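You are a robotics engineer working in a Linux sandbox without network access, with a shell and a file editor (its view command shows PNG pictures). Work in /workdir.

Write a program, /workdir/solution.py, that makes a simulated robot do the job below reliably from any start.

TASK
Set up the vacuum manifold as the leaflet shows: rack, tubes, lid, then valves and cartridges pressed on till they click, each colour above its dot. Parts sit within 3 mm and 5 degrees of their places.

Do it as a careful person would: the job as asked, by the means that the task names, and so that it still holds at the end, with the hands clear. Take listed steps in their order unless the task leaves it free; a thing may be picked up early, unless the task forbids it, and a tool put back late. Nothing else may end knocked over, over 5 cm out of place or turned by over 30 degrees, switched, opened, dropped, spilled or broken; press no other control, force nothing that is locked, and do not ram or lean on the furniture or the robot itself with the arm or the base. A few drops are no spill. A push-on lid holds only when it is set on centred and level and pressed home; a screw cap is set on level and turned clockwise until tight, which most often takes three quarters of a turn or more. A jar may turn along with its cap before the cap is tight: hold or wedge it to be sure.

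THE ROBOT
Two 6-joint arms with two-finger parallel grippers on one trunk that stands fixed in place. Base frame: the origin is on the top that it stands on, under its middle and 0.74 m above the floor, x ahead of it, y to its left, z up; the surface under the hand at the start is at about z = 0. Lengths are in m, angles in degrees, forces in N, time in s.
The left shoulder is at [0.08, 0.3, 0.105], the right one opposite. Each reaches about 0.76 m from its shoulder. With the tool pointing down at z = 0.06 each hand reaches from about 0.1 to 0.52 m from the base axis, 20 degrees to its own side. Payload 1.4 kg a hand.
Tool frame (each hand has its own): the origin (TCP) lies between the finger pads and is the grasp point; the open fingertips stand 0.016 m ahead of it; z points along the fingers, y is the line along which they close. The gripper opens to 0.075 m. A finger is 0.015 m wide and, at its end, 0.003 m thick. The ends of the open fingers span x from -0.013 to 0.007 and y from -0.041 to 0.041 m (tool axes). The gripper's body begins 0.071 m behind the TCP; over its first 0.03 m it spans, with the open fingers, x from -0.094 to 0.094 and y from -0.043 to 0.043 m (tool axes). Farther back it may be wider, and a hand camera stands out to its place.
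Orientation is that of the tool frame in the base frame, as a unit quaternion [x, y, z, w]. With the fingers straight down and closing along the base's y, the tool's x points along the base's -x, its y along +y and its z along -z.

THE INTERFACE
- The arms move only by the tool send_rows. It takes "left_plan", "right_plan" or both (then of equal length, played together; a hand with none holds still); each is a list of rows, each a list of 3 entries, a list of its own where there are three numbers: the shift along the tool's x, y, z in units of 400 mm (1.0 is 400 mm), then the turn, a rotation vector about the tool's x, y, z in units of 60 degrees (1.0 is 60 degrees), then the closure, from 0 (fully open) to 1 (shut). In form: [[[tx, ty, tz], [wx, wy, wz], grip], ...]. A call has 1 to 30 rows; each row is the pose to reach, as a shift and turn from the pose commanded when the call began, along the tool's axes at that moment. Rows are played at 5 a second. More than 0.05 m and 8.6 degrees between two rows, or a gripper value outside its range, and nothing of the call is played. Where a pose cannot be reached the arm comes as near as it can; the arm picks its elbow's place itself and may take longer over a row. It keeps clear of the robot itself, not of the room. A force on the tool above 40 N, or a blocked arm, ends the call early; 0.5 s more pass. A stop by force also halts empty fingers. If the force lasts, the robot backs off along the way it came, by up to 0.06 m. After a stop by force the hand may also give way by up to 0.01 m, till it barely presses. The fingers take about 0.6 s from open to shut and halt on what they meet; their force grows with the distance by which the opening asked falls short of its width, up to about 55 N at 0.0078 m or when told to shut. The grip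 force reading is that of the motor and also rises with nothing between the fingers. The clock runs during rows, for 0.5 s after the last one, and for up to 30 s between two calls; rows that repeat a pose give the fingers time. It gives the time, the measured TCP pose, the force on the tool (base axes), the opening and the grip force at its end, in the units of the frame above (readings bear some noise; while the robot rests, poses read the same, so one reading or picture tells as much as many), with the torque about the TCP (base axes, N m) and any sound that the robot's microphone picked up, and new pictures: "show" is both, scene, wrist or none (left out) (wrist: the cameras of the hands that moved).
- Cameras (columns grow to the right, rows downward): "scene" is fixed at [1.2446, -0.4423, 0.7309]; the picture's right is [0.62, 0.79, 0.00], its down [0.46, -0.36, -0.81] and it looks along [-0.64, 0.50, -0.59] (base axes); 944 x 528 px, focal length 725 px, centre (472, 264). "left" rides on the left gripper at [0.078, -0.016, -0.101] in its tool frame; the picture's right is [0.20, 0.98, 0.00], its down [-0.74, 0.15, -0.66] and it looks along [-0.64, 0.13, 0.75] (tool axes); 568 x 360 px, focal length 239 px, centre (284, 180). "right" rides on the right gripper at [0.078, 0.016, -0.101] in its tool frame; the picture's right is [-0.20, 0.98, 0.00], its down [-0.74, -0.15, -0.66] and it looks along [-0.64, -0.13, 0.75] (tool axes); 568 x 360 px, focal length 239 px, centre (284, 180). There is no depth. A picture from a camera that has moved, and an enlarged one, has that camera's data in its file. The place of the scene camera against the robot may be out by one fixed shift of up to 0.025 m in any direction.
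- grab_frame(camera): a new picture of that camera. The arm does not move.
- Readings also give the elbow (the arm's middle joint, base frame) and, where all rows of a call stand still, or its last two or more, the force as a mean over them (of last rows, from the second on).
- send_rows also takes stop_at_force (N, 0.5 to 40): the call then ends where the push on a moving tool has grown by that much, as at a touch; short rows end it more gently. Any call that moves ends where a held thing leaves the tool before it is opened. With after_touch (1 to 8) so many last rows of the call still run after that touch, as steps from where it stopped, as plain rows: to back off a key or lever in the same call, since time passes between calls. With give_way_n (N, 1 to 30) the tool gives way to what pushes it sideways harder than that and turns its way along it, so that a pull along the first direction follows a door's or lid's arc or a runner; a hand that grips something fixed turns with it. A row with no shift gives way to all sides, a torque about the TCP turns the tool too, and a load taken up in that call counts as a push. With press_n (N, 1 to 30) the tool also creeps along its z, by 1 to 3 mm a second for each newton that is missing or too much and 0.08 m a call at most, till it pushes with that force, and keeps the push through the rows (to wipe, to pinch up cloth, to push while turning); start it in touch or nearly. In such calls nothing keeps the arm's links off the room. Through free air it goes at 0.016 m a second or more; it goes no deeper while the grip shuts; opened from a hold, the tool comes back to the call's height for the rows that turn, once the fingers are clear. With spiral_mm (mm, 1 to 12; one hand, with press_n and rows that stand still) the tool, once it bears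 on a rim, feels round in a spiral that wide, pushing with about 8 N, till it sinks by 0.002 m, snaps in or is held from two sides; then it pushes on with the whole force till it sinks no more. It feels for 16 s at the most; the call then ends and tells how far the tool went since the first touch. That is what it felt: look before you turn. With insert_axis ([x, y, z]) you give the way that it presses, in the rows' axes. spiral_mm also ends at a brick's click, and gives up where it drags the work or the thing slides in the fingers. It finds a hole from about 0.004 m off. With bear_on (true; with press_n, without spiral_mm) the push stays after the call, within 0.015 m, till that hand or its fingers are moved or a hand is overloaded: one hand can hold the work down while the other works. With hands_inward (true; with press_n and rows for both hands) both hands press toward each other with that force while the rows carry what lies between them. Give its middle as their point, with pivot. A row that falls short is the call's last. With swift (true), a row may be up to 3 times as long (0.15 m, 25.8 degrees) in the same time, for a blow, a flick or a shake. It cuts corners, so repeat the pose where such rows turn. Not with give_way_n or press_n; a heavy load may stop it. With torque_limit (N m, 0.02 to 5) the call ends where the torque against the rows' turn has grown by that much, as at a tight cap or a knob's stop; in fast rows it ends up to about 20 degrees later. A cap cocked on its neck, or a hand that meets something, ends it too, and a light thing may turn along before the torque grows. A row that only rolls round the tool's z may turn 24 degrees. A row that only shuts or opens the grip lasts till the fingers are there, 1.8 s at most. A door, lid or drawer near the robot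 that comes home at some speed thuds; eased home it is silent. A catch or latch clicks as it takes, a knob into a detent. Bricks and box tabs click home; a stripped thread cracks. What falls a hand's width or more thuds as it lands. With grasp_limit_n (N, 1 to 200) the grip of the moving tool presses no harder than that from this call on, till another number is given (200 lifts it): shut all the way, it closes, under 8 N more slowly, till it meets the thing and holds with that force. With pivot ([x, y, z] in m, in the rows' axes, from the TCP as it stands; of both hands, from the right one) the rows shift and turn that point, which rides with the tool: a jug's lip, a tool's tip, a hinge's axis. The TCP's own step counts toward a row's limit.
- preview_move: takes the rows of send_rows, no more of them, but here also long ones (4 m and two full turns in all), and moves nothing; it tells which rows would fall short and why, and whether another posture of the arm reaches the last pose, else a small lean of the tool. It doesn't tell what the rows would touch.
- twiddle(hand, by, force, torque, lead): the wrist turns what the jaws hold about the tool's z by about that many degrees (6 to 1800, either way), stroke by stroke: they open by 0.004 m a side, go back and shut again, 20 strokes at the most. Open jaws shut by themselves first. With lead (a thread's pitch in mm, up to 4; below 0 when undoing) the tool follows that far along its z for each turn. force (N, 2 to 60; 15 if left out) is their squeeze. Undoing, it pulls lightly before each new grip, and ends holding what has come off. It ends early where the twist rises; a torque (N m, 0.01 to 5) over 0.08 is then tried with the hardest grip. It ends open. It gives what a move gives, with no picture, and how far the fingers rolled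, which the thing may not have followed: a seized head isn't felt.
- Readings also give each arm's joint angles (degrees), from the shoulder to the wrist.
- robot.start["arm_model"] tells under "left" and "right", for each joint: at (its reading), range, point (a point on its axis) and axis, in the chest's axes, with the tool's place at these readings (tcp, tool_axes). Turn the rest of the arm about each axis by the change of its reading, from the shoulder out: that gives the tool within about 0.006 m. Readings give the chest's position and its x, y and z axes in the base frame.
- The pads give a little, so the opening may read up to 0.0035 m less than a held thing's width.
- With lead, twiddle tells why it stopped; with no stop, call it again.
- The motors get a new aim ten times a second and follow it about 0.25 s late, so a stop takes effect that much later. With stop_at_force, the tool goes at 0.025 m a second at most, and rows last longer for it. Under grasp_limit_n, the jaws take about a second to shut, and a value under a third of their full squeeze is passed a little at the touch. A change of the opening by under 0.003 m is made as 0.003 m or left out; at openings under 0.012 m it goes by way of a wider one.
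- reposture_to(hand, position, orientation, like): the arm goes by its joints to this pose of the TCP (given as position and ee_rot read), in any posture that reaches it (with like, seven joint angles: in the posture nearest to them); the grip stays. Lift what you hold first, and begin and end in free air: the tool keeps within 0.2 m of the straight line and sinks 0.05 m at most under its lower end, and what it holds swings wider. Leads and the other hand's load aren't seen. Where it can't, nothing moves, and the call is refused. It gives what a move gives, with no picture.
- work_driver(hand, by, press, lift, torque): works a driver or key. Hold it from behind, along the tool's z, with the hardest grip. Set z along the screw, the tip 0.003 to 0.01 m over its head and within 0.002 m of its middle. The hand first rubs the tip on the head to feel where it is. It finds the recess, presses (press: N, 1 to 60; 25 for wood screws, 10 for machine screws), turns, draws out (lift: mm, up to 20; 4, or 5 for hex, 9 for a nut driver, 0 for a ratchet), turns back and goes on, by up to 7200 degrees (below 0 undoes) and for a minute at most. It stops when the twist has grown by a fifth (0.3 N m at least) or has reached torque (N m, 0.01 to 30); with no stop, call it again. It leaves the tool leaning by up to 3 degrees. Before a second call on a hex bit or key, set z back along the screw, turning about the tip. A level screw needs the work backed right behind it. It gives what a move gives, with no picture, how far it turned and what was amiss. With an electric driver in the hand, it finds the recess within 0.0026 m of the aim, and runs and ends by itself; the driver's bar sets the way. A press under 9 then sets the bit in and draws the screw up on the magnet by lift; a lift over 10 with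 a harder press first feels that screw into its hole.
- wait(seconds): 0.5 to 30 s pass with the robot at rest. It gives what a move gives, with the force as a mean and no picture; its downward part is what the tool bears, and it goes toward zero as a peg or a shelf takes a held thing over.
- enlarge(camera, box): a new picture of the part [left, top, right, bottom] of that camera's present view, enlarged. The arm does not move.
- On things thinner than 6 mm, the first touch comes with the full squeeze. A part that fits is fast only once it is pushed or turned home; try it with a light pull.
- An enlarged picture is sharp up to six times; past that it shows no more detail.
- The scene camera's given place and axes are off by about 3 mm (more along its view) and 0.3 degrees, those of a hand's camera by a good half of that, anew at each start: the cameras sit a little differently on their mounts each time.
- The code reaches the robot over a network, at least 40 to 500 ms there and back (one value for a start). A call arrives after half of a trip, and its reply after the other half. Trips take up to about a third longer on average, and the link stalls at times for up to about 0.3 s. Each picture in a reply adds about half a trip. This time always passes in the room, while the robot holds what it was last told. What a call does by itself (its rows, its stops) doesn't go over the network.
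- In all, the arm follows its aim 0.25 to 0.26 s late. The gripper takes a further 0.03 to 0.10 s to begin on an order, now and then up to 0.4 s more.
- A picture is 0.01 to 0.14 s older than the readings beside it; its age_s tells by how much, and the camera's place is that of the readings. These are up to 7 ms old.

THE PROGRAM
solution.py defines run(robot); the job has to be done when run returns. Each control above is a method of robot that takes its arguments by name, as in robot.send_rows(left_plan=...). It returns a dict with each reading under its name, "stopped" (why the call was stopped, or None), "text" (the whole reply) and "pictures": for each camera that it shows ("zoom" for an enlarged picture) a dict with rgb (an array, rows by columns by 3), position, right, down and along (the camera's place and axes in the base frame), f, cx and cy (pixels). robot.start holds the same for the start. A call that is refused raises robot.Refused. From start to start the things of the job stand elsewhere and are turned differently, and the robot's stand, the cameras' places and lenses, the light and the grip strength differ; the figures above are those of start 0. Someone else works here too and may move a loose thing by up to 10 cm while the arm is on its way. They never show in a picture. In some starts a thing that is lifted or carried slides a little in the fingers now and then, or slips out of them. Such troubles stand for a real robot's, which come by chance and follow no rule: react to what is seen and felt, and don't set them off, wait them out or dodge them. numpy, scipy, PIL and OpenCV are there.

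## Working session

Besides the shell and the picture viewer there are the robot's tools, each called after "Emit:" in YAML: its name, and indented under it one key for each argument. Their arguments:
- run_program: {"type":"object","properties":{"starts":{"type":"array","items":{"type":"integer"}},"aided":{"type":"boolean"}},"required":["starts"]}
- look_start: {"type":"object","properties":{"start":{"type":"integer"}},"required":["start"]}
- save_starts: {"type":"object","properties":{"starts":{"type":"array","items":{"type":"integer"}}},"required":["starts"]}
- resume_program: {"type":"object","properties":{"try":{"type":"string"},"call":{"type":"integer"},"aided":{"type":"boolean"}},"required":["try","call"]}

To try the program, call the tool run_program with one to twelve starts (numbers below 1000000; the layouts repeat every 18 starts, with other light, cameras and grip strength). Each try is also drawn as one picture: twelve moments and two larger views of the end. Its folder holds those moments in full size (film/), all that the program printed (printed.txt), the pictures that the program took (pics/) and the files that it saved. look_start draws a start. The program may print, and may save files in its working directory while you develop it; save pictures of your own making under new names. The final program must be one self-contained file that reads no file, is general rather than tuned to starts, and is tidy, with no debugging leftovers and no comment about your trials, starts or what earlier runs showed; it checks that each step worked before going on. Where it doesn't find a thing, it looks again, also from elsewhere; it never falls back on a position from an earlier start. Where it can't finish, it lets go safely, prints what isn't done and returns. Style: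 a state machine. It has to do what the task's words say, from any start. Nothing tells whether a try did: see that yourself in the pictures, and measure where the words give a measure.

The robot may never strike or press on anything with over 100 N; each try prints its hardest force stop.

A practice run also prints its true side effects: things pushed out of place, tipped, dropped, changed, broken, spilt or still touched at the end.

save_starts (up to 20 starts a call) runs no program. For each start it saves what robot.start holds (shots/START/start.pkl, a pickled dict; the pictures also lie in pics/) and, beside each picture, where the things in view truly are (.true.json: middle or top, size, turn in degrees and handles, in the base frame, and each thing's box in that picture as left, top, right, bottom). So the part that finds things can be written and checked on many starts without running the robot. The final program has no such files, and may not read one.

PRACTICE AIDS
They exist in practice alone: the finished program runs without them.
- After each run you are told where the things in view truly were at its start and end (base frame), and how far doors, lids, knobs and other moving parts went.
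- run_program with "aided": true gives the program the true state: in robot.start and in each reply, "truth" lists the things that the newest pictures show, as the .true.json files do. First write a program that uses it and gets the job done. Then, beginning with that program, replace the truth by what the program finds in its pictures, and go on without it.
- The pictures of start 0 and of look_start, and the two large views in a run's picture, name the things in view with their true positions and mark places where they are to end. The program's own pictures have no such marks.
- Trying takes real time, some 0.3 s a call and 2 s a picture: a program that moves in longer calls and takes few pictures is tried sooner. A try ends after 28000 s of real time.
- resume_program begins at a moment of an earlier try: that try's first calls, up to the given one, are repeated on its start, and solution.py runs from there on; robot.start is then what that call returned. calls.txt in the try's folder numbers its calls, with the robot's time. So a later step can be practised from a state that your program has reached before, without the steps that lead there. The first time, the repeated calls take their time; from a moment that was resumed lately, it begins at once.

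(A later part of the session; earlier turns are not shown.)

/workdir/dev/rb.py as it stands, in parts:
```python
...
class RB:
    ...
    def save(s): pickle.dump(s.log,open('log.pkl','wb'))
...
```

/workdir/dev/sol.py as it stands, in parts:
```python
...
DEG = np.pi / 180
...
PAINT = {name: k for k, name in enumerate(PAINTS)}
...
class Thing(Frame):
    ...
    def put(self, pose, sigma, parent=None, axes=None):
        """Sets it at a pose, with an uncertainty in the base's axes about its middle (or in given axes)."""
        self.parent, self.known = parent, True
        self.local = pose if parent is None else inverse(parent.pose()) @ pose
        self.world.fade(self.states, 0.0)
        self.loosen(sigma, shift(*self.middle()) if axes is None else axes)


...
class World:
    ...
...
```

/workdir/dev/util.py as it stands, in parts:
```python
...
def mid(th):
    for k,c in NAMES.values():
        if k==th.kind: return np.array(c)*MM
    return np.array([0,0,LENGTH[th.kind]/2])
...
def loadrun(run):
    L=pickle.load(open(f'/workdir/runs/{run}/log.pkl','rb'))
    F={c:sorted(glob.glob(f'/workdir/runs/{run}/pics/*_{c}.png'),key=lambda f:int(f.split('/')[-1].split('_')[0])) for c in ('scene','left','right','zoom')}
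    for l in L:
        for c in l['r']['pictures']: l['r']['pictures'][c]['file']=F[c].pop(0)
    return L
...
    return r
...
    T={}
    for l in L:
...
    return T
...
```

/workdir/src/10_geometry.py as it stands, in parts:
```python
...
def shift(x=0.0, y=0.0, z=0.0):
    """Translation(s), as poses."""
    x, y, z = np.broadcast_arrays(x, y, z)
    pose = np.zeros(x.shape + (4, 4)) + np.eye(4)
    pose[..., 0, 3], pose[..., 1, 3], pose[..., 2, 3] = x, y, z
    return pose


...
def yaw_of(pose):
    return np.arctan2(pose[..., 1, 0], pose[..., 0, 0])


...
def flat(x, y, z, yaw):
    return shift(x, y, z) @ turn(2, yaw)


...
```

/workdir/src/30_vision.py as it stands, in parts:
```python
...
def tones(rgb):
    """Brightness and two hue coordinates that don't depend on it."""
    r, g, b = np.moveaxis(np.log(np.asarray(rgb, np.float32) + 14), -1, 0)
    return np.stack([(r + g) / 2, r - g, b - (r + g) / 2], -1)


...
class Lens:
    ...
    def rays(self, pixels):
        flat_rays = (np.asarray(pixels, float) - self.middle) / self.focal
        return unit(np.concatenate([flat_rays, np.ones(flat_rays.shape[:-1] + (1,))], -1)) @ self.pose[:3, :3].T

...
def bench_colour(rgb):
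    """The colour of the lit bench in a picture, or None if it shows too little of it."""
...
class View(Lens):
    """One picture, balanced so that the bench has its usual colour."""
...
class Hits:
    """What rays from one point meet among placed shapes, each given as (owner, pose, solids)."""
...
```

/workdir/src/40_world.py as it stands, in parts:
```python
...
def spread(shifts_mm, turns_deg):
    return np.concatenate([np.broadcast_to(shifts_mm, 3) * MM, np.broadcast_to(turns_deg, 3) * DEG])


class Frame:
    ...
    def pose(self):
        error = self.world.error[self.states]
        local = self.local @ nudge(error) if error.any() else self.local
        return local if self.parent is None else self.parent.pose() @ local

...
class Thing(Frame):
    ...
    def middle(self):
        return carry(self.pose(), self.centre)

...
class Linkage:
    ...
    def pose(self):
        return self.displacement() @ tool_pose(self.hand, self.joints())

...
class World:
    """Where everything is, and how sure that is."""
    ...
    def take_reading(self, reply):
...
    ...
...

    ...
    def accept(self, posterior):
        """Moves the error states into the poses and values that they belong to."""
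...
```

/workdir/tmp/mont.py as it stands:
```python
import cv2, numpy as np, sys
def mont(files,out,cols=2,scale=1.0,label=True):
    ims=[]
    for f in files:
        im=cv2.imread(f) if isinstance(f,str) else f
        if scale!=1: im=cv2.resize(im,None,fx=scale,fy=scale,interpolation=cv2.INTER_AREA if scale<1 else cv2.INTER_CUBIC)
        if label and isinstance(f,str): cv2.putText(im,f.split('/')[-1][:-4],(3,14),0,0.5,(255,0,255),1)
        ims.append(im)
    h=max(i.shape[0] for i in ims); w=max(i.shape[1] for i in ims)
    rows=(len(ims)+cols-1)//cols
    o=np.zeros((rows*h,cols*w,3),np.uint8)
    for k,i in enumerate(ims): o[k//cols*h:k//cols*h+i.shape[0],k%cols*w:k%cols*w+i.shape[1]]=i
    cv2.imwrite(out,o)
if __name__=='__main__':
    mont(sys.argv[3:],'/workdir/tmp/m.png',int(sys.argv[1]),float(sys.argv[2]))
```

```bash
        """Follows the arms.  What the arm's model leaves unexplained is forgotten as the arm moves on."""
        for hand, arm in self.arms.items():
            joints, frame = read_joints(reply, hand), self.hands[hand]
            keep = np.exp(-np.sqrt(np.abs(joints - arm.read).max() / (80 * DEG)))
            frame.local = nudge(keep * twist_of(frame.local))
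            self.fade(frame.states, keep)
            frame.loosen(self.HAND_SLACK * np.sqrt(1 - keep ** 2))
            arm.set_reading(joints)
            self.openings[hand] = reply[hand + "_gripper_width"]

    def things(self):
        return [thing for thing in self.everything if thing.known]

    def held_by(self, hand):
        return next((thing for thing in self.things() if thing.parent is self.hands[hand]), None)

    def tool_at(self, hand, joints):
        return self.arms[hand].links(joints)[-1] @ self.hands[hand].local

    def joints_for(self, hand, tool):
        """True joint angles for true tool pose(s)."""
        return solve_joints(hand, inverse(self.arms[hand].displacement()) @ tool @ inverse(self.hands[hand].local))

    def arm_shapes(self, hand, joints=None):
        arm = self.arms[hand]
        tool = self.hands[hand].pose() if joints is None else self.tool_at(hand, joints)
        links = arm.links(arm.joints() if joints is None else joints)
        shapes = [(hand, pose, solids) for pose, solids in zip(links, LINK_SHAPES)]
        shapes += [(hand, tool @ shift(y=side * self.openings[hand] / 2), FINGER_SHAPES[side]) for side in (-1, 1)]
        return shapes + [(hand, tool, HAND_SHAPES[hand]), (hand, tool @ self.cameras[hand].local, CAMERA_SHAPE)]

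    def still_shapes(self, without=()):
        shapes = [(thing, thing.pose(), thing.solids) for thing in self.things() if thing not in without]
        return shapes + [(None, np.eye(4), FIXTURE_SHAPE)]

    def shapes(self, camera=None):
        """All that is in the model, but for the body of a hand's own camera."""
        arms = [self.arm_shapes(hand)[:-1 if hand == camera else None] for hand in SIDES]
        return self.still_shapes() + arms[0] + arms[1]

    def relative_jacobian(self, frame, reference, axes):
        """Twist of a frame against another, in the axes of a pose, for each error state."""
        return adjoint(inverse(axes)) @ (frame.jacobian() - reference.jacobian())

    def doubt(self, frame, reference, axes):
        """Covariance of a frame against another, in the axes of a pose."""
        jacobian = self.relative_jacobian(frame, reference, axes)
        return jacobian @ self.covariance @ jacobian.T

    def edge_equations(self, outline, things, reach_mm):
        """Normal equations of one view's edges, and for each thing how many edges fit, of how many."""
        view, camera = outline.view, self.cameras[outline.view.camera]
        view.pose, camera_jacobian = camera.pose(), camera.jacobian()
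        information, pull, tally = np.zeros_like(self.covariance), np.zeros_like(self.error), {}
        owned = {things[index]: outline.shape == index for index in np.unique(outline.shape)}
        for thing, own in owned.items():
            outline.points[own] = carry(thing.pose(), outline.local[own])
        seen = carry(inverse(view.pose), outline.points)
        reach = np.clip(reach_mm * MM * outline.scale, 1.5 + reach_mm / 2, 40)
        miss = outline.match(view.pixels(seen), reach)
        found, miss = np.isfinite(miss), np.nan_to_num(miss)
        slope = np.column_stack([outline.normal, -(outline.normal * seen[:, :2]).sum(1) / seen[:, 2]])
        slope = (slope * view.focal / seen[:, 2:]) @ view.pose[:3, :3].T
        rows = np.hstack([slope, np.cross(outline.points, slope)])
        sigma = np.hypot(0.4, 0.25 * MM * outline.scale)
        _, group, size = np.unique(outline.group, return_inverse=True, return_counts=True)
        weight = found / (1 + (miss / np.maximum(1.5 * sigma, reach / 3)) ** 2) ** 2
        weight /= sigma ** 2 * (1 + size[group] / 3)
        for thing, own in owned.items():
            jacobian = thing.jacobian() - camera_jacobian
            weighted = rows[own].T * weight[own]
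            information += jacobian.T @ (weighted @ rows[own]) @ jacobian
            pull += jacobian.T @ (weighted @ miss[own])
            tally[thing] = np.array([(found & (np.abs(miss) < 2.2 * sigma))[own].sum(), own.sum()])
        return information, pull, tally

    def fit(self, views, reaches=(4, 3, 2, 1.5, 1, 1)):
        """Matches the known things' edges in present views.  Nothing is kept until `accept` is called."""
        things = self.things()
        for step, reach in enumerate(reaches):
            if step in (0, len(reaches) // 2):
                self.aim(views)
                outlines = [Outline(view, self.shapes(view.camera), things) for view in views]
            information, pull = np.zeros_like(self.covariance), np.zeros_like(self.error)
            tally = {thing: np.zeros(2) for thing in things}
            for outline in outlines:
                if len(outline.local):
                    more_information, more_pull, counts = self.edge_equations(outline, things, reach)
                    information, pull = information + more_information, pull + more_pull
                    for thing, count in counts.items():
                        tally[thing] += count
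            posterior = np.linalg.solve(np.eye(len(pull)) + self.covariance @ information, self.covariance)
            self.error = posterior @ (pull + information @ self.error)
        self.aim(views)
        return (posterior + posterior.T) / 2, tally

    def aim(self, views):
        for view in views:
            view.pose = self.cameras[view.camera].pose()

    def accept(self, posterior):
        """Moves the error states into the poses and values that they belong to."""
        self.covariance = posterior
        for frame in self.frames:
            frame.local = frame.local @ nudge(self.error[frame.states])
        for arm in self.arms.values():
            arm.values = arm.values + self.error[arm.states]
        self.error[:] = 0

    def reject(self):
        self.error[:] = 0
EOF
python3 - <<'EOF'
s=open('/workdir/src/10_geometry.py').read()
s=s.replace('''    points = np.asarray(points, float)
    if points.ndim == 1:''','''    points = np.asarray(points)
    if points.ndim == 1:''')
s=s.replace('''    return np.linalg.norm(vectors, axis=-1)''','''    return np.sqrt(np.einsum("...i,...i->...", vectors, vectors))''')
s=s.replace('''def grid(*axes):''','''def ring(axis, count):
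    """Unit vectors spread evenly around an axis."""
    angle = (np.arange(count) * 2 * np.pi / count)[:, None]
    first = unit(np.cross(axis, (1.0, 0.1, 0.2)))
    return np.cos(angle) * first + np.sin(angle) * np.cross(axis, first)


def grid(*axes):''')
a=s.index('def joint_twists')
s=s[:a]+'''def joint_twists(hand, joints):
    """Twist of the tool about the base origin for each joint (6 x 6, a column a joint)."""
    poses = link_poses(hand, joints)
    axes = np.stack([poses[k][..., :3, axis] for k, axis in enumerate(JOINT_AXES)], -2)
    points = np.stack([pose[..., :3, 3] for pose in poses[:6]], -2)
    return np.swapaxes(np.concatenate([np.cross(points, axes), axes], -1), -1, -2)


def force_torques(twists, point, force):
    """Torques that a force at a point puts on the joints."""
    wrench = np.concatenate(np.broadcast_arrays(force, np.cross(point, force)), -1)
    return np.einsum("...i,...ij->...j", wrench, twists)


def weight_torques(hand, joints):
    """Torques that the arm's own weight puts on the joints."""
    poses, twists = link_poses(hand, joints), joint_twists(hand, joints)
    return sum(force_torques(twists, carry(poses[k], centre), -9.81 * mass * UP) * (np.arange(6) <= k)
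               for k, (mass, centre) in enumerate(zip(LINK_MASSES, LINK_CENTRES)))
'''
open('/workdir/src/10_geometry.py','w').write(s)
s=open('/workdir/src/20_shapes.py').read()
s=s.replace('''        corners = np.array(corners, float) * MM
''','''        self.corners = corners = np.array(corners, float) * MM
''')
s=s.replace('''        return (points @ self.planes[:, :3].T + self.planes[:, 3]).max(-1)
''','''        return (points @ self.planes[:, :3].T + self.planes[:, 3]).max(-1)

    def skin(self, spacing):
        chords = [np.linspace(a, b, int(norm(b - a) / spacing) + 2) for a, b in itertools.combinations(self.corners, 2)]
        points = np.vstack([self.corners] + chords)
        touching = (np.abs(points @ self.planes[:, :3].T + self.planes[:, 3]) < 0.01 * MM).sum(1)
        return points[np.argsort(-touching, kind="stable")][:np.count_nonzero(touching)]
''')
s=s.replace('''

def post(x, y''','''
    def skin(self, spacing):
        heights = np.linspace(-self.half, self.half, int(2 * self.half / spacing) + 2)
        around = self.radius * ring(self.axis, max(int(2 * np.pi * self.radius / spacing), 4))
        return np.vstack([self.centre + height * self.axis + around for height in np.roll(heights, 1)])


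def skin_points(solids, spacing):
    """Points on the hard solids' surfaces, about so far apart; corners and edges come first."""
    points = np.vstack([solid.skin(spacing) for solid in solids if solid.hard])
    kept = np.ones(len(points), bool)
    for first, second in sorted(cKDTree(points).query_pairs(0.45 * spacing)):
        kept[second] &= not kept[first]
    return points[kept]


def post(x, y''')
open('/workdir/src/20_shapes.py','w').write(s)
s=open('/workdir/src/10_geometry.py').read()
s=s.replace('import ConvexHull','import ConvexHull, cKDTree')
open('/workdir/src/10_geometry.py','w').write(s)
EOF
cat > src/50_find.py <<'EOF'


# ---------------------------------------------------------------------------------------------
# Finding things, and keeping track of them
# ---------------------------------------------------------------------------------------------

WORK_AREA = np.array([[-0.05, -0.33], [0.85, 0.42]])
RESTING = spread((0.25, 0.25, 0.02), (0.01, 0.01, 0.12))


def distances(shapes, points, within=0.05):
    """Distance from each point to the bench or the nearest hard solid; exact only up to `within`."""
    every = points.reshape(-1, 3)
    out = np.minimum(every[:, 2], within)
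    low, high = every.min(0) - within, every.max(0) + within
    for _, pose, solids in shapes:
        hard = [solid for solid in solids if solid.hard]
        centres, reaches = carry(pose, np.array([s.centre for s in hard])), np.array([[s.reach] for s in hard])
        close = ((centres + reaches > low) & (centres - reaches < high)).all(1)
        if close.any():
            local = carry(inverse(pose), every)
            for solid in itertools.compress(hard, close):
                near = np.flatnonzero(norm(local - solid.centre) < solid.reach + out)
                out[near] = np.minimum(out[near], solid.distance(local[near]))
    return out.reshape(points.shape[:-1])


def climb(merit, pose, axes, covariance, rounds=5, count=140):
    """Improves a pose by drawing twists (in the given axes) ever closer around the best ones."""
    random, mean = np.random.default_rng(1), np.zeros(6)
    for left in range(rounds, 0, -1):
        twists = random.multivariate_normal(mean, covariance, count, method="eigh", check_valid="ignore")
        twists[0] = mean
        elite = twists[np.argsort(-merit(axes @ nudge(twists) @ inverse(axes) @ pose, left / rounds))[:count // 10]]
        mean, covariance = elite[:count // 30].mean(0), np.cov(elite.T) + 0.12 * covariance
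    best = axes @ nudge(mean) @ inverse(axes) @ pose
    return merit(best[None], 0.0)[0], best


def seat_on(world, thing, colour=None):
    """The thing that a thing belongs on, and its pose there."""
    if thing.kind == "rack":
        return world.tank, shift(z=TANK_FLOOR)
    if thing.kind == "lid":
        return world.tank, shift(z=TANK_RIM - LID_SEAT)
    colour = colour or thing.colour
    if thing.kind == "tube":
        facing = np.sign(world.rack.pose()[:3, 0] @ world.tank.pose()[:3, 0])
        return world.rack, shift(facing * PORT_X[colour], 0, RACK_FLOOR)
    if thing.kind == "valve":
        return world.lid, shift(PORT_X[colour], 0, LID_TOP - TIP)
    return world.parts["valve", colour], shift(z=LENGTH["valve"] - TIP)


def sockets(world, thing):
    """Poses of a thing in each known place that is made to take it."""
    poses = []
    if thing.colour and world.stand.known:
        depth = RAIL_TOP["valve"] - TIP if thing.kind == "valve" else BOARD_TOP
        poses += list(world.stand.pose() @ shift(SLOT_X, SLOT_Y[thing.kind], depth))
    if thing.colour or thing.kind in ("rack", "lid"):
        seats = [seat_on(world, thing, colour) for colour in (COLOURS if thing.colour else [None])]
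        poses += [holder.pose() @ seat for holder, seat in seats if holder.known and lean_of(holder.pose()) < 0.2]
    return np.array(poses).reshape(-1, 4, 4)


class Finder:
    """Searches the present views for things that the model lacks."""

    def __init__(self, world, views):
        self.world = world
        self.backdrops = [Backdrop(view, world.shapes(view.camera)) for view in views]

    def support(self, thing, poses, blur_mm=0.0, count=Aspects.COUNT, backdrops=None):
        """By how much the thing would explain the views better, and how much of it they would show."""
        coloured_gain, plain_gain, shown = np.zeros((3, len(poses)))
        for backdrop in backdrops or self.backdrops:
            for part in np.array_split(np.arange(len(poses)), len(poses) * count // 100000 + 1):
                weight, own, behind, coloured = backdrop.weigh(thing, poses[part], blur_mm, count)
                coloured_gain[part] += (weight * (own - behind) * coloured).sum(1)
                plain_gain[part] += (weight * (own - behind) * ~coloured).sum(1)
                shown[part] += weight.sum(1)
        if thing.kind == "cartridge":
            return np.minimum(coloured_gain + plain_gain, 4 * np.minimum(coloured_gain, plain_gain)), shown
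        return coloured_gain + plain_gain, shown

    def unrest(self, thing, poses):
        """A penalty for poses in which a part would float, or sink into something."""
        gap = distances(self.world.still_shapes([thing]), carry(poses, thing.skin[::3]), 0.02).min(1)
        return np.maximum(np.abs(gap - 0.5 * MM) / MM - 1.5, 0) * 0.08

    def large_seeds(self, thing):
        low, high = WORK_AREA + ((0.6, 0.2), (0.3, 0)) if thing.kind == "leaflet" else WORK_AREA + ((0.2, 0.1), (-0.1, -0.03))
        span = {"rack": np.pi, "board": np.pi / 2}.get(thing.kind, 2 * np.pi)
        step = 0.03 if thing.kind == "leaflet" else 0.02
        x, y, yaw = grid(np.arange(low[0], high[0], step), np.arange(low[1], high[1], step),
                         np.arange(-span / 2, span / 2, 15 * DEG))
        return flat(x, y, BOARD_TOP / 2 if thing.kind in ("rack", "lid") else 0.0, yaw)

    def part_seeds(self, thing, count=1500):
        """Standing and lying poses that put a part's coloured band on pixels that nothing explains."""
        random, paint, seeds = np.random.default_rng(2), PAINT[thing.colour], [np.zeros((0, 4, 4))]
        for backdrop in self.backdrops:
            view = backdrop.view
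            explained = ndimage.binary_dilation((backdrop.paint == paint).reshape(-1, backdrop.rows)).ravel()
            behind = backdrop.points()
            free = ~explained & ((behind[:, :2] > WORK_AREA[0]) & (behind[:, :2] < WORK_AREA[1])).all(1)
            row, column = np.nonzero(view.classes(1)[..., paint] > 150)
            open_pixels = np.flatnonzero(free[backdrop.cell(column, row)])
            if len(open_pixels) < 6:
                continue
            pick = random.choice(open_pixels, count)
            rays = view.rays(np.column_stack([column[pick], row[pick]]))
            leans = np.array({"valve": (0, 0, 90, 90, 90, 97), "cartridge": (87, 87, 87, 76, 100), "tube": (90,)}[thing.kind])
            poses = turn(2, random.uniform(0, 2 * np.pi, count)) @ turn(1, random.choice(leans, count) * DEG)
            ground = np.choose(random.integers(3, size=count), [0, BOARD_TOP, behind[backdrop.cell(column, row)[pick], 2]])
            band = carry(poses, thing.solids[0].centre)
            height = ground - carry(poses, thing.skin)[..., 2].min(1) + band[:, 2]
            eye = view.pose[:3, 3]
            poses[:, :3, 3] = eye + rays * ((height - eye[2]) / np.minimum(rays[:, 2], -0.05))[:, None] - band
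            seeds.append(poses)
        return np.concatenate(seeds)

    @staticmethod
    def freedom(thing, pose):
        """How far a found pose may be off, in the base's axes."""
        if thing.kind in ("rack", "lid"):
            return spread((3, 3, 2), (1.5, 1.5, 2))
        if not thing.colour:
            return spread((3, 3, 0.05), (0.02, 0.02, 2))
        if lean_of(pose) < 10 * DEG:
            return spread((1.5, 1.5, 0.2), (0.3, 0.3, 0))
        return spread((1.5, 1.5, 0.7), (3, 3, 6))

    def candidates(self, thing):
        """The best poses of a thing with their merits, the best first."""
        blur_mm = 3 if thing.colour else 10

        def merit(poses, coarseness):
            gain = self.support(thing, poses, 0.6 * blur_mm * coarseness ** 2)[0]
            return gain - self.unrest(thing, poses) if thing.colour else gain

        found = []
        seeds = self.part_seeds(thing) if thing.colour else self.large_seeds(thing)
        if len(seeds):
            wide = None if thing.colour else self.backdrops[:1]
            seeds = seeds[np.argsort(-self.support(thing, seeds, blur_mm, 40, wide)[0])[:400]]
            seeds = seeds[np.argsort(-merit(seeds, 1.0))]
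        while len(seeds) and len(found) < 4:
            sigma = 2.2 * self.freedom(thing, seeds[0])
            found.append(climb(merit, seeds[0], shift(*carry(seeds[0], thing.centre)), np.diag(sigma ** 2)))
            ends = carry(seeds, thing.centre + thing.reach * np.array([[-1], [1]]) * (UP if thing.colour else (1, 0, 0)))
            seeds = seeds[norm(ends - ends[0]).max(1) > 0.7 * thing.reach]
        places = sockets(self.world, thing)
        if len(places):
            found += list(zip(1.1 * self.support(thing, places)[0], places))
        return sorted(found, key=lambda entry: -entry[0])

    def find(self, thing):
        for merit, pose in self.candidates(thing)[:1]:
            gain, shown = self.support(thing, pose[None])
            if merit > 0.2 and gain[0] > 0.25 * shown[0]:
                thing.put(pose, self.freedom(thing, pose))
                for backdrop in self.backdrops:
                    backdrop.add(pose, thing.solids)
        return thing.known


def pull_in(world, view):
    """Where a camera's place is too unsure for matching edges, sets its error states by a coarse search."""
    camera, things = world.cameras[view.camera], [thing for thing in world.large if thing.known and thing.parent is None]
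    if not things:
        return
    view.pose, axes = camera.pose(), shift(*things[0].middle())
    jacobian = world.relative_jacobian(things[0], camera, axes)
    covariance = jacobian @ world.covariance @ jacobian.T
    if np.trace(covariance[:3, :3]) < (4 * MM) ** 2 or view.camera == "scene":
        return
    backdrop = Backdrop(view, world.shapes(view.camera)[len(world.things()):])

    def merit(moves, coarseness):
        weighed = [backdrop.weigh(thing, moves @ thing.pose(), 16 * coarseness ** 2, 80) for thing in things]
        return sum((weight * (own - 0.4)).sum(1) for weight, own, _, _ in weighed)

    _, move = climb(merit, np.eye(4), axes, 1.5 * covariance, 8, 400)
    wanted = inverse(view.pose) @ move @ things[0].pose()
    for _ in range(3):
        miss = twist_of(inverse(axes) @ camera.pose() @ wanted @ inverse(things[0].pose()) @ axes)
        world.error += world.covariance @ jacobian.T @ np.linalg.solve(covariance + 1e-10 * np.eye(6), miss)
EOF
python3 build.py && cat >> dev/util.py <<'EOF'
def withpics(r):
    for p in r['pictures'].values(): p['rgb']=cv2.imread(p['file'])[...,::-1].copy()
    return r
def draw(w,v,s=1,reach_mm=1.5):
    v.pose=w.cameras[v.camera].pose(); o=Outline(v,w.shapes(v.camera),w.things())
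    im=cv2.resize(np.clip(v.rgb,0,255).astype(np.uint8)[...,::-1].copy(),None,fx=s,fy=s,interpolation=cv2.INTER_CUBIC)
    if len(o.local)==0: return im
    P=v.project(o.points); miss=o.match(P,np.clip(reach_mm*MM*o.scale,2.5,40))
    for p,n,m in zip(P,o.normal,miss):
        a=tuple(np.rint(((p+.5)*s-.5)*16).astype(int))
        if np.isnan(m): cv2.circle(im,a,14,(0,0,255),-1,cv2.LINE_AA,4)
        else:
            cv2.line(im,a,tuple(np.rint(((p+n*m*4+.5)*s-.5)*16).astype(int)),(255,255,0),1,cv2.LINE_AA,4); cv2.circle(im,a,10,(255,0,255),-1,cv2.LINE_AA,4)
    return im
def truthof(L):
    T={}
    for l in L:
        for t in l['r'].get('truth',[]): T[tname(t)]=t
    return T
def err(th,t):
    P=th.pose(); d=(carry(P,mid(th))-t['centre'])/MM
    if th.colour: a=lean_of(P)/DEG-t['tilt']
    else:
        per={'rack':180,'board':90}.get(th.kind,360); a=(yaw_of(P)/DEG-t['yaw']+per/2)%per-per/2
    return d,a
EOF
cat > tmp/det.py <<'EOF'
import sys; sys.path.insert(0,'/workdir/dev')
from util import *
def survey(run,verbose=False):
    L=loadrun(run); R=[withpics(l['r']) for l in L]; T=truthof(L); w=World(R[0]); t0=time.time()
    V=lambda r,c,k=None: View(c,r['pictures'][k or c],w.balances[c])
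    w.take_reading(R[5]); views=[V(R[5],c) for c in ('scene','left','right')]; w.aim(views); out=[]
    f=Finder(w,views[:1])
    for th in w.large:
        if verbose: print(th.name,[(round(m,2),(P[:2,3]*1000).round(),round(yaw_of(P)/DEG)) for m,P in f.candidates(th)])
        f.find(th)
    w.accept(w.fit(views[:1])[0]); t1=time.time()
    for v in views[1:]: pull_in(w,v)
    p,t=w.fit(views,(6,4,3,2,1.5,1)); w.accept(p); t2=time.time(); out.append(pickle.loads(pickle.dumps((w,views))))
    w.take_reading(R[3]); views=[V(R[3],c) for c in ('scene','left','right')]
    for v in views[1:]: pull_in(w,v)
    p,t=w.fit(views,(6,4,3,2,1.5,1)); w.accept(p); t3=time.time()
    f=Finder(w,views)
    for th in w.everything:
        if not th.known:
            if verbose: print(th.name,[(round(m,2),(carry(P,th.centre)*1000).round(),round(lean_of(P)/DEG)) for m,P in f.candidates(th)[:4]])
            f.find(th)
    t4=time.time(); p,t=w.fit(views); w.accept(p); out.append((w,views))
    bad=[th.name+(' missing' if not th.known else ' %s %.0f'%(err(th,T[th.name])[0].round(),err(th,T[th.name])[1])) for th in w.everything if not th.known or th.name in T and (norm(err(th,T[th.name])[0]-err(w.parts['tube','red'],T['red tube'])[0]*[1,1,0])>3.5 or abs(err(th,T[th.name])[1])>8)]
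    print(run,np.diff([t0,t1,t2,t3,t4]),sum(t.values()),bad)
    return out
if __name__=='__main__':
    for n in sys.argv[1:]:
        out=survey(f'006_start{n}',len(sys.argv)==2); pickle.dump(out,open(f'tmp/det{n}.pkl','wb'))
    mont([draw(w,v,944/v.size[0]) for w,views in out for v in views],'tmp/m.png',2)
EOF
python3 tmp/det.py 22
```

```text
stand [(np.float64(0.27), array([592., 251.]), 135), (np.float64(0.25), array([599., 253.]), -47), (np.float64(0.24), array([572., 231.]), -12), (np.float64(0.21), array([639., 274.]), 42)]
leaflet [(np.float64(0.37), array([965., 263.]), 167), (np.float64(0.29), array([880., 327.]), -122), (np.float64(0.28), array([877., 214.]), -166), (np.float64(0.26), array([864., 378.]), 152)]
tank [(np.float64(0.26), array([299.,   6.]), 147), (np.float64(0.21), array([289.,  13.]), -30), (np.float64(0.2), array([324.,   0.]), -1), (np.float64(0.15), array([320.,  32.]), -61)]
lid [(np.float64(0.5), array([256., 284.]), -60), (np.float64(0.49), array([260., 281.]), 123), (np.float64(0.35), array([741., 246.]), 133), (np.float64(0.3), array([718., 265.]), -45), (np.float64(-0.6), array([299.,   6.]), 147)]
rack [(np.float64(0.48), array([705., 285.]), -39), (np.float64(0.45), array([566., 186.]), -5), (np.float64(0.44), array([695., 269.]), -53), (np.float64(0.3), array([728., 294.]), 78), (np.float64(-0.26), array([299.,   6.]), 147)]
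board [(np.float64(0.04), array([602., 256.]), -34), (np.float64(0.02), array([150., 355.]), 0), (np.float64(0.01), array([635., 294.]), -40), (np.float64(0.01), array([596., 297.]), 34)]
board [(np.float64(0.04), array([609., 263.,   4.]), 0), (np.float64(0.02), array([152., 354.,   4.]), 0), (np.float64(0.02), array([628., 280.,   4.]), 0), (np.float64(0.01), array([599., 277.,   4.]), 0)]
red tube [(np.float64(0.97), array([220., 129.,   9.]), 91), (np.float64(0.96), array([152., 157.,   9.]), 90), (np.float64(0.86), array([230., -52.,  10.]), 88), (np.float64(0.84), array([298., -70.,  13.]), 95)]
yellow tube [(np.float64(0.86), array([163.,  -8.,   7.]), 90), (np.float64(0.74), array([166.,  12.,   8.]), 91), (np.float64(0.73), array([194., -36.,   8.]), 92), (np.float64(0.64), array([211., -39.,   9.]), 92)]
green tube [(np.float64(0.98), array([277., 131.,   9.]), 92), (np.float64(0.98), array([208., 159.,  10.]), 92), (np.float64(0.98), array([271., 135.,   8.]), 91), (np.float64(0.92), array([214., 164.,  11.]), 93)]
blue tube [(np.float64(0.83), array([-738.,   11.,   12.]), 84), (np.float64(0.82), array([ -80., -105.,    9.]), 91), (np.float64(0.82), array([-114.,  -96.,    8.]), 90), (np.float64(0.67), array([-44., -31.,  81.]), 74)]
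red cartridge [(np.float64(0.82), array([240., -50.,  10.]), 84), (np.float64(0.81), array([247., -61.,  13.]), 78), (np.float64(0.76), array([247., -51.,  13.]), 81), (np.float64(0.75), array([241., -47.,  14.]), 94)]
yellow cartridge [(np.float64(0.54), array([679.,  76.,  19.]), 65), (np.float64(0.53), array([669.,  51.,  20.]), 62), (np.float64(0.52), array([670.,  63.,  24.]), 113), (np.float64(0.47), array([700.,  52.,  16.]), 71)]
green cartridge [(np.float64(0.4), array([234., -44.,  19.]), 102), (np.float64(0.32), array([225., -44.,   8.]), 86), (np.float64(0.3), array([242., -30.,   8.]), 86), (np.float64(0.24), array([269., -70.,  13.]), 94)]
blue cartridge [(np.float64(0.32), array([-822.,  -95.,   13.]), 75), (np.float64(0.29), array([-788.,  -99.,   18.]), 66), (np.float64(0.28), array([-802., -102.,   13.]), 78), (np.float64(0.26), array([-815.,  -96.,   19.]), 102)]
red valve [(np.float64(0.19), array([345., -29.,  19.]), 90), (np.float64(0.17), array([ 269., -114.,   14.]), 1), (np.float64(0.16), array([414.,  -6.,  23.]), 2), (np.float64(0.12), array([129., 390.,   9.]), 88)]
yellow valve [(np.float64(0.47), array([215., -69.,   7.]), 79), (np.float64(0.45), array([216., -69.,   7.]), 79), (np.float64(0.36), array([339., -58.,  27.]), 2), (np.float64(0.28), array([208., -76.,  16.]), 3)]
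green valve [(np.float64(0.56), array([227., -14.,  10.]), 106), (np.float64(0.51), array([301., -73.,   6.]), 75), (np.float64(0.45), array([221., -16.,   8.]), 89), (np.float64(0.38), array([308., -75.,   7.]), 90)]
blue valve [(np.float64(0.39), array([-94., -74.,   9.]), 89), (np.float64(0.34), array([ 13., -31., 157.]), 73), (np.float64(0.34), array([-25., -42.,  84.]), 72), (np.float64(0.27), array([-23., -39.,  84.]), 94)]
006_start22 [2.15 0.48 0.63 8.65] [ 222. 1357.] ['stand [302. 230.   0.] 136', 'tank [-325.   -9.   -0.] 136', 'lid [32. -7.  5.] 5', 'rack [137. 116.  -3.] -39', 'board missing', 'red tube [-96.  47. -49.] 91', 'yellow tube [-49. -90. -51.] 91', 'green tube [-91.  48. -49.] 93', 'blue tube [-1002.   -72.   -46.] 83', 'red cartridge [-215. -135.    1.] -1', 'yellow cartridge [444.  86.  -2.] -12', 'green cartridge missing', 'blue cartridge [-1197.    32.     4.] -12', 'red valve missing', 'yellow valve missing', 'green valve [-80.  72.  -5.] 106', 'blue valve [-252. -117.   -6.] 89']
```

```bash
cd /workdir && cat >> dev/util.py <<'EOF'
def put_truth(w,T):
    for th in w.everything:
        t=T.get(th.name)
        if t and t['tilt']==0:
            P=flat(*t['centre'],t['yaw']*DEG)@shift(*-mid(th)); P[2,3]=round(P[2,3]/0.004)*0.004; th.put(P,spread((.3,.3,.01),(.01,.01,.3)))
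    t=T['red tube']; w.stand.put(flat(*t['centre'][:2],0,t['yaw']*DEG)@shift(-.026,-.062),spread((.3,.3,.01),(.01,.01,.3)))
    w.leaflet.put(flat(0.893+round(w.stand.middle()[0]-.29,1),0.16,0,-3*DEG),spread((8,8,.1),(.1,.1,2)))
EOF
cat > tmp/col.py <<'EOF'
import sys; sys.path.insert(0,'/workdir/dev')
from util import *
D=[];ims=[]
for run in sorted(glob.glob('runs/006*')):
    L=loadrun(run[5:]); R=[withpics(l['r']) for l in L]; T=truthof(L); w=World(R[0]); put_truth(w,T)
    V=lambda r,c,k=None: View(c,r['pictures'][k or c],w.balances[c])
    B=[]
    for k in (5,3):
        w.take_reading(R[k]); views=[V(R[k],c) for c in ('scene','left','right')]+[V(R[k+1],'scene','zoom')]
        if k==5:
            v=views[0]; v.camera='x'; w.cameras['x']=w.cameras['scene']; pull_in(w,v); v.camera='scene'; w.accept(w.fit(views[:1],(8,6,4,3,2,1))[0])
        for v in views[1:3]: pull_in(w,v)
        p,t=w.fit(views,(6,4,3,2,1.5,1)); w.accept(p)
        B+=[tones(bench_colour(v.rgb))[1:] for v in views]
        for v in views:
            px=np.random.default_rng(0).uniform(3,v.size-4,(40000,2)).round(); S=w.shapes(v.camera)
            H=Hits(S,v.pose[:3,3],v.rays(px)); ok=np.ones(len(px),bool)
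            sel=np.concatenate([np.flatnonzero(H.paint==p)[:400] for p in range(len(PAINT))]); px=px[sel]; H=Hits(S,v.pose[:3,3],v.rays(px))
            ok=np.all([Hits(S,v.pose[:3,3],v.rays(px+d)).paint==H.paint for d in ((1.5,0),(-1.5,0),(0,1.5),(0,-1.5))],0)
            ve=np.zeros(len(px))
            for near,depth,paint in H.veils: ve[near[depth<H.depth[near]]]+=paint==PAINT['glass']
            D.append(np.column_stack([H.paint,ve,H.upward,v.rgb[px[:,1].astype(int),px[:,0].astype(int)]])[ok])
        print(run,sum(t.values()),end=' ')
    B=np.array(B); print(B.std(0),w.leaflet.pose()[:2,3]*1000,yaw_of(w.leaflet.pose())/DEG)
    pickle.dump((w,views),open(f'tmp/reg{run[-2:]}.pkl','wb'))
D=np.vstack(D); np.save('tmp/col.npy',D)
for n,p in PAINT.items():
    for ve in (0,1,2):
        for lo,hi in ((0.7,2),(-2,0.7)):
            d=D[(D[:,0]==p)&(np.minimum(D[:,1],2)==ve)&(D[:,2]>lo)&(D[:,2]<=hi),3:]
            if len(d)>60: t=tones(d); print(n,ve,lo,len(d),np.median(d,0).round(),np.percentile(t,[10,50,90],0).T.ravel())
EOF
python3 tmp/col.py
```

```text
runs/006_start18 [1899. 3472.] runs/006_start18 [2151. 4015.] [0.   0.01] [893. 160.] -3.0
runs/006_start20 [2181. 3268.] runs/006_start20 [2517. 3561.] [0.01 0.01] [893. 160.] -3.0
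runs/006_start22 [1943. 3883.] runs/006_start22 [2603. 3950.] [0.01 0.01] [893. 160.] -3.0
runs/006_start23 [2697. 3403.] runs/006_start23 [3339. 4006.] [0.   0.01] [893. 160.] -3.0
runs/006_start25 [1611. 3439.] runs/006_start25 [2321. 3961.] [0.   0.01] [793. 160.] -3.0
runs/006_start26 [1917. 3537.] runs/006_start26 [2239. 3854.] [0.   0.02] [893. 160.] -3.0
runs/006_start27 [ 440. 3093.] runs/006_start27 [ 634. 3232.] [0.   0.01] [893. 160.] -3.0
runs/006_start28 [2383. 3939.] runs/006_start28 [2249. 4068.] [0.   0.01] [893. 160.] -3.0
runs/006_start29 [ 416. 3117.] runs/006_start29 [1044. 3666.] [0.   0.01] [893. 160.] -3.0
runs/006_start30 [2052. 3596.] runs/006_start30 [2329. 3977.] [0.   0.01] [893. 160.] -3.0
runs/006_start32 [ 929. 3562.] runs/006_start32 [1449. 3868.] [0.   0.01] [893. 160.] -3.0
runs/006_start35 [2042. 3420.] runs/006_start35 [1797. 3639.] [0.01 0.01] [893. 160.] -3.0
unknown 0 0.7 30704 [103.  97.  52.] [ 3.98  4.72  5.31 -0.11  0.13  0.2  -0.77 -0.55 -0.42]
unknown 0 -2 6257 [86. 93. 50.] [ 3.87  4.64  5.17 -0.16 -0.    0.09 -0.56 -0.48 -0.35]
unknown 1 -2 112 [87. 89. 49.] [ 4.38  4.62  5.11 -0.16 -0.02  0.04 -0.58 -0.46 -0.42]
bench 0 0.7 34933 [156. 175.  94.] [ 4.92  5.19  5.31 -0.12 -0.1  -0.08 -0.54 -0.51 -0.46]
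bench 1 0.7 1563 [125. 147.  78.] [ 4.63  5.01  5.17 -0.17 -0.14 -0.03 -0.51 -0.47 -0.43]
bench 2 0.7 512 [120. 140.  75.] [ 4.64  4.97  5.14 -0.17 -0.13 -0.03 -0.51 -0.47 -0.44]
dark 0 0.7 20003 [54. 54. 38.] [ 3.9   4.22  5.04 -0.05 -0.01  0.07 -0.47 -0.26 -0.2 ]
dark 0 -2 1347 [43. 45. 27.] [ 3.69  4.06  5.13 -0.11 -0.05  0.04 -0.52 -0.41 -0.23]
dark 1 0.7 8701 [82. 84. 49.] [ 4.3   4.58  4.9  -0.09 -0.02  0.04 -0.49 -0.43 -0.38]
dark 1 -2 109 [74. 77. 44.] [ 4.26  4.49  4.81 -0.1  -0.04 -0.   -0.47 -0.42 -0.37]
dark 2 0.7 1519 [86. 88. 51.] [ 4.44  4.61  4.88 -0.1  -0.03  0.02 -0.49 -0.44 -0.39]
grey 0 0.7 20173 [130. 126.  85.] [ 4.39  4.96  5.07 -0.01  0.03  0.05 -0.45 -0.35 -0.31]
grey 0 -2 10149 [66. 64. 41.] [ 3.99  4.37  4.99 -0.02  0.02  0.05 -0.45 -0.35 -0.29]
grey 1 0.7 182 [127. 130.  83.] [ 4.84  4.96  5.04 -0.03 -0.02 -0.   -0.4  -0.38 -0.36]
grey 1 -2 417 [90. 90. 56.] [ 4.54  4.64  4.79 -0.05 -0.01  0.02 -0.41 -0.39 -0.37]
grey 2 -2 183 [101. 106.  64.] [ 4.64  4.77  4.85 -0.08 -0.03 -0.01 -0.44 -0.42 -0.38]
white 0 0.7 18347 [204. 187. 121.] [ 4.97  5.34  5.56  0.01  0.08  0.1  -0.49 -0.44 -0.39]
white 0 -2 4625 [158. 150.  92.] [ 4.86  5.13  5.36 -0.02  0.07  0.1  -0.51 -0.46 -0.41]
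white 1 0.7 1031 [125. 132.  78.] [ 4.6   4.96  5.17 -0.12 -0.01  0.03 -0.49 -0.41 -0.39]
white 1 -2 434 [86. 85. 48.] [ 4.46  4.6   5.02 -0.05  0.    0.05 -0.53 -0.43 -0.37]
white 2 0.7 206 [128. 136.  80.] [ 4.16  4.98  5.27 -0.11 -0.02  0.08 -0.5  -0.4  -0.25]
white 2 -2 762 [82. 85. 48.] [ 4.42  4.58  4.82 -0.09 -0.02  0.01 -0.52 -0.45 -0.4 ]
red 0 0.7 1786 [127.  46.  28.] [ 3.71  4.57  5.07 -0.1   0.8   1.32 -1.03 -0.78 -0.32]
red 0 -2 2178 [127.  39.  17.] [ 4.16  4.45  5.04 -0.04  0.89  1.24 -1.15 -0.95 -0.33]
red 2 -2 141 [87. 87. 50.] [ 4.5   4.64  4.77 -0.08 -0.02  0.06 -0.51 -0.45 -0.41]
yellow 0 0.7 3423 [132. 122.  29.] [ 3.98  4.95  5.44 -0.05  0.16  0.25 -1.84 -1.21 -0.27]
yellow 0 -2 3242 [146. 129.  20.] [ 4.11  5.03  5.19 -0.1   0.13  0.2  -2.28 -1.4  -0.31]
yellow 1 -2 84 [90. 84. 45.] [ 4.5   4.61  5.08 -0.01  0.06  0.1  -0.9  -0.8  -0.42]
yellow 2 -2 76 [83. 84. 50.] [ 4.47  4.58  4.84 -0.13 -0.02  0.01 -0.51 -0.43 -0.4 ]
green 0 0.7 3369 [ 51. 104.  42.] [ 3.54  4.48  5.   -0.97 -0.59  0.02 -0.57 -0.48 -0.31]
green 0 -2 3042 [38. 98. 31.] [ 4.08  4.32  5.06 -0.96 -0.72  0.02 -0.59 -0.5  -0.34]
green 1 -2 61 [61. 70. 32.] [ 4.23  4.38  4.7  -0.16 -0.11  0.06 -0.61 -0.49 -0.38]
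green 2 -2 92 [81. 84. 49.] [ 4.42  4.58  4.71 -0.11 -0.03  0.02 -0.52 -0.44 -0.41]
blue 0 0.7 2032 [54. 68. 78.] [ 3.37  4.3   5.1  -0.37 -0.13  0.03 -0.49  0.17  0.54]
blue 0 -2 2209 [39. 60. 76.] [ 3.86  4.13  5.04 -0.44 -0.23  0.03 -0.49  0.21  0.55]
blue 1 -2 127 [81. 84. 55.] [ 4.18  4.57  5.65 -0.07 -0.03  0.03 -0.41 -0.26 -0.15]
hand 0 0.7 3565 [57. 52. 32.] [ 3.85  4.23  4.91 -0.1   0.08  0.11 -0.52 -0.4  -0.31]
hand 0 -2 29159 [55. 50. 31.] [ 3.79  4.2   4.75 -0.07  0.07  0.12 -0.53 -0.39 -0.31]
milky 0 -2 1851 [133. 123.  73.] [ 4.46  4.96  5.09 -0.    0.07  0.11 -0.58 -0.47 -0.33]
paper 0 0.7 103 [140. 121.  60.] [ 3.73  4.96  5.37  0.04  0.16  0.97 -0.82 -0.51 -0.36]
paper 0 -2 25400 [169. 166. 103.] [ 4.81  5.2   5.38 -0.11  0.06  0.09 -0.51 -0.43 -0.39]
paper 1 -2 159 [107. 127.  69.] [ 4.57  4.88  4.99 -0.18 -0.14  0.01 -0.48 -0.46 -0.42]
```

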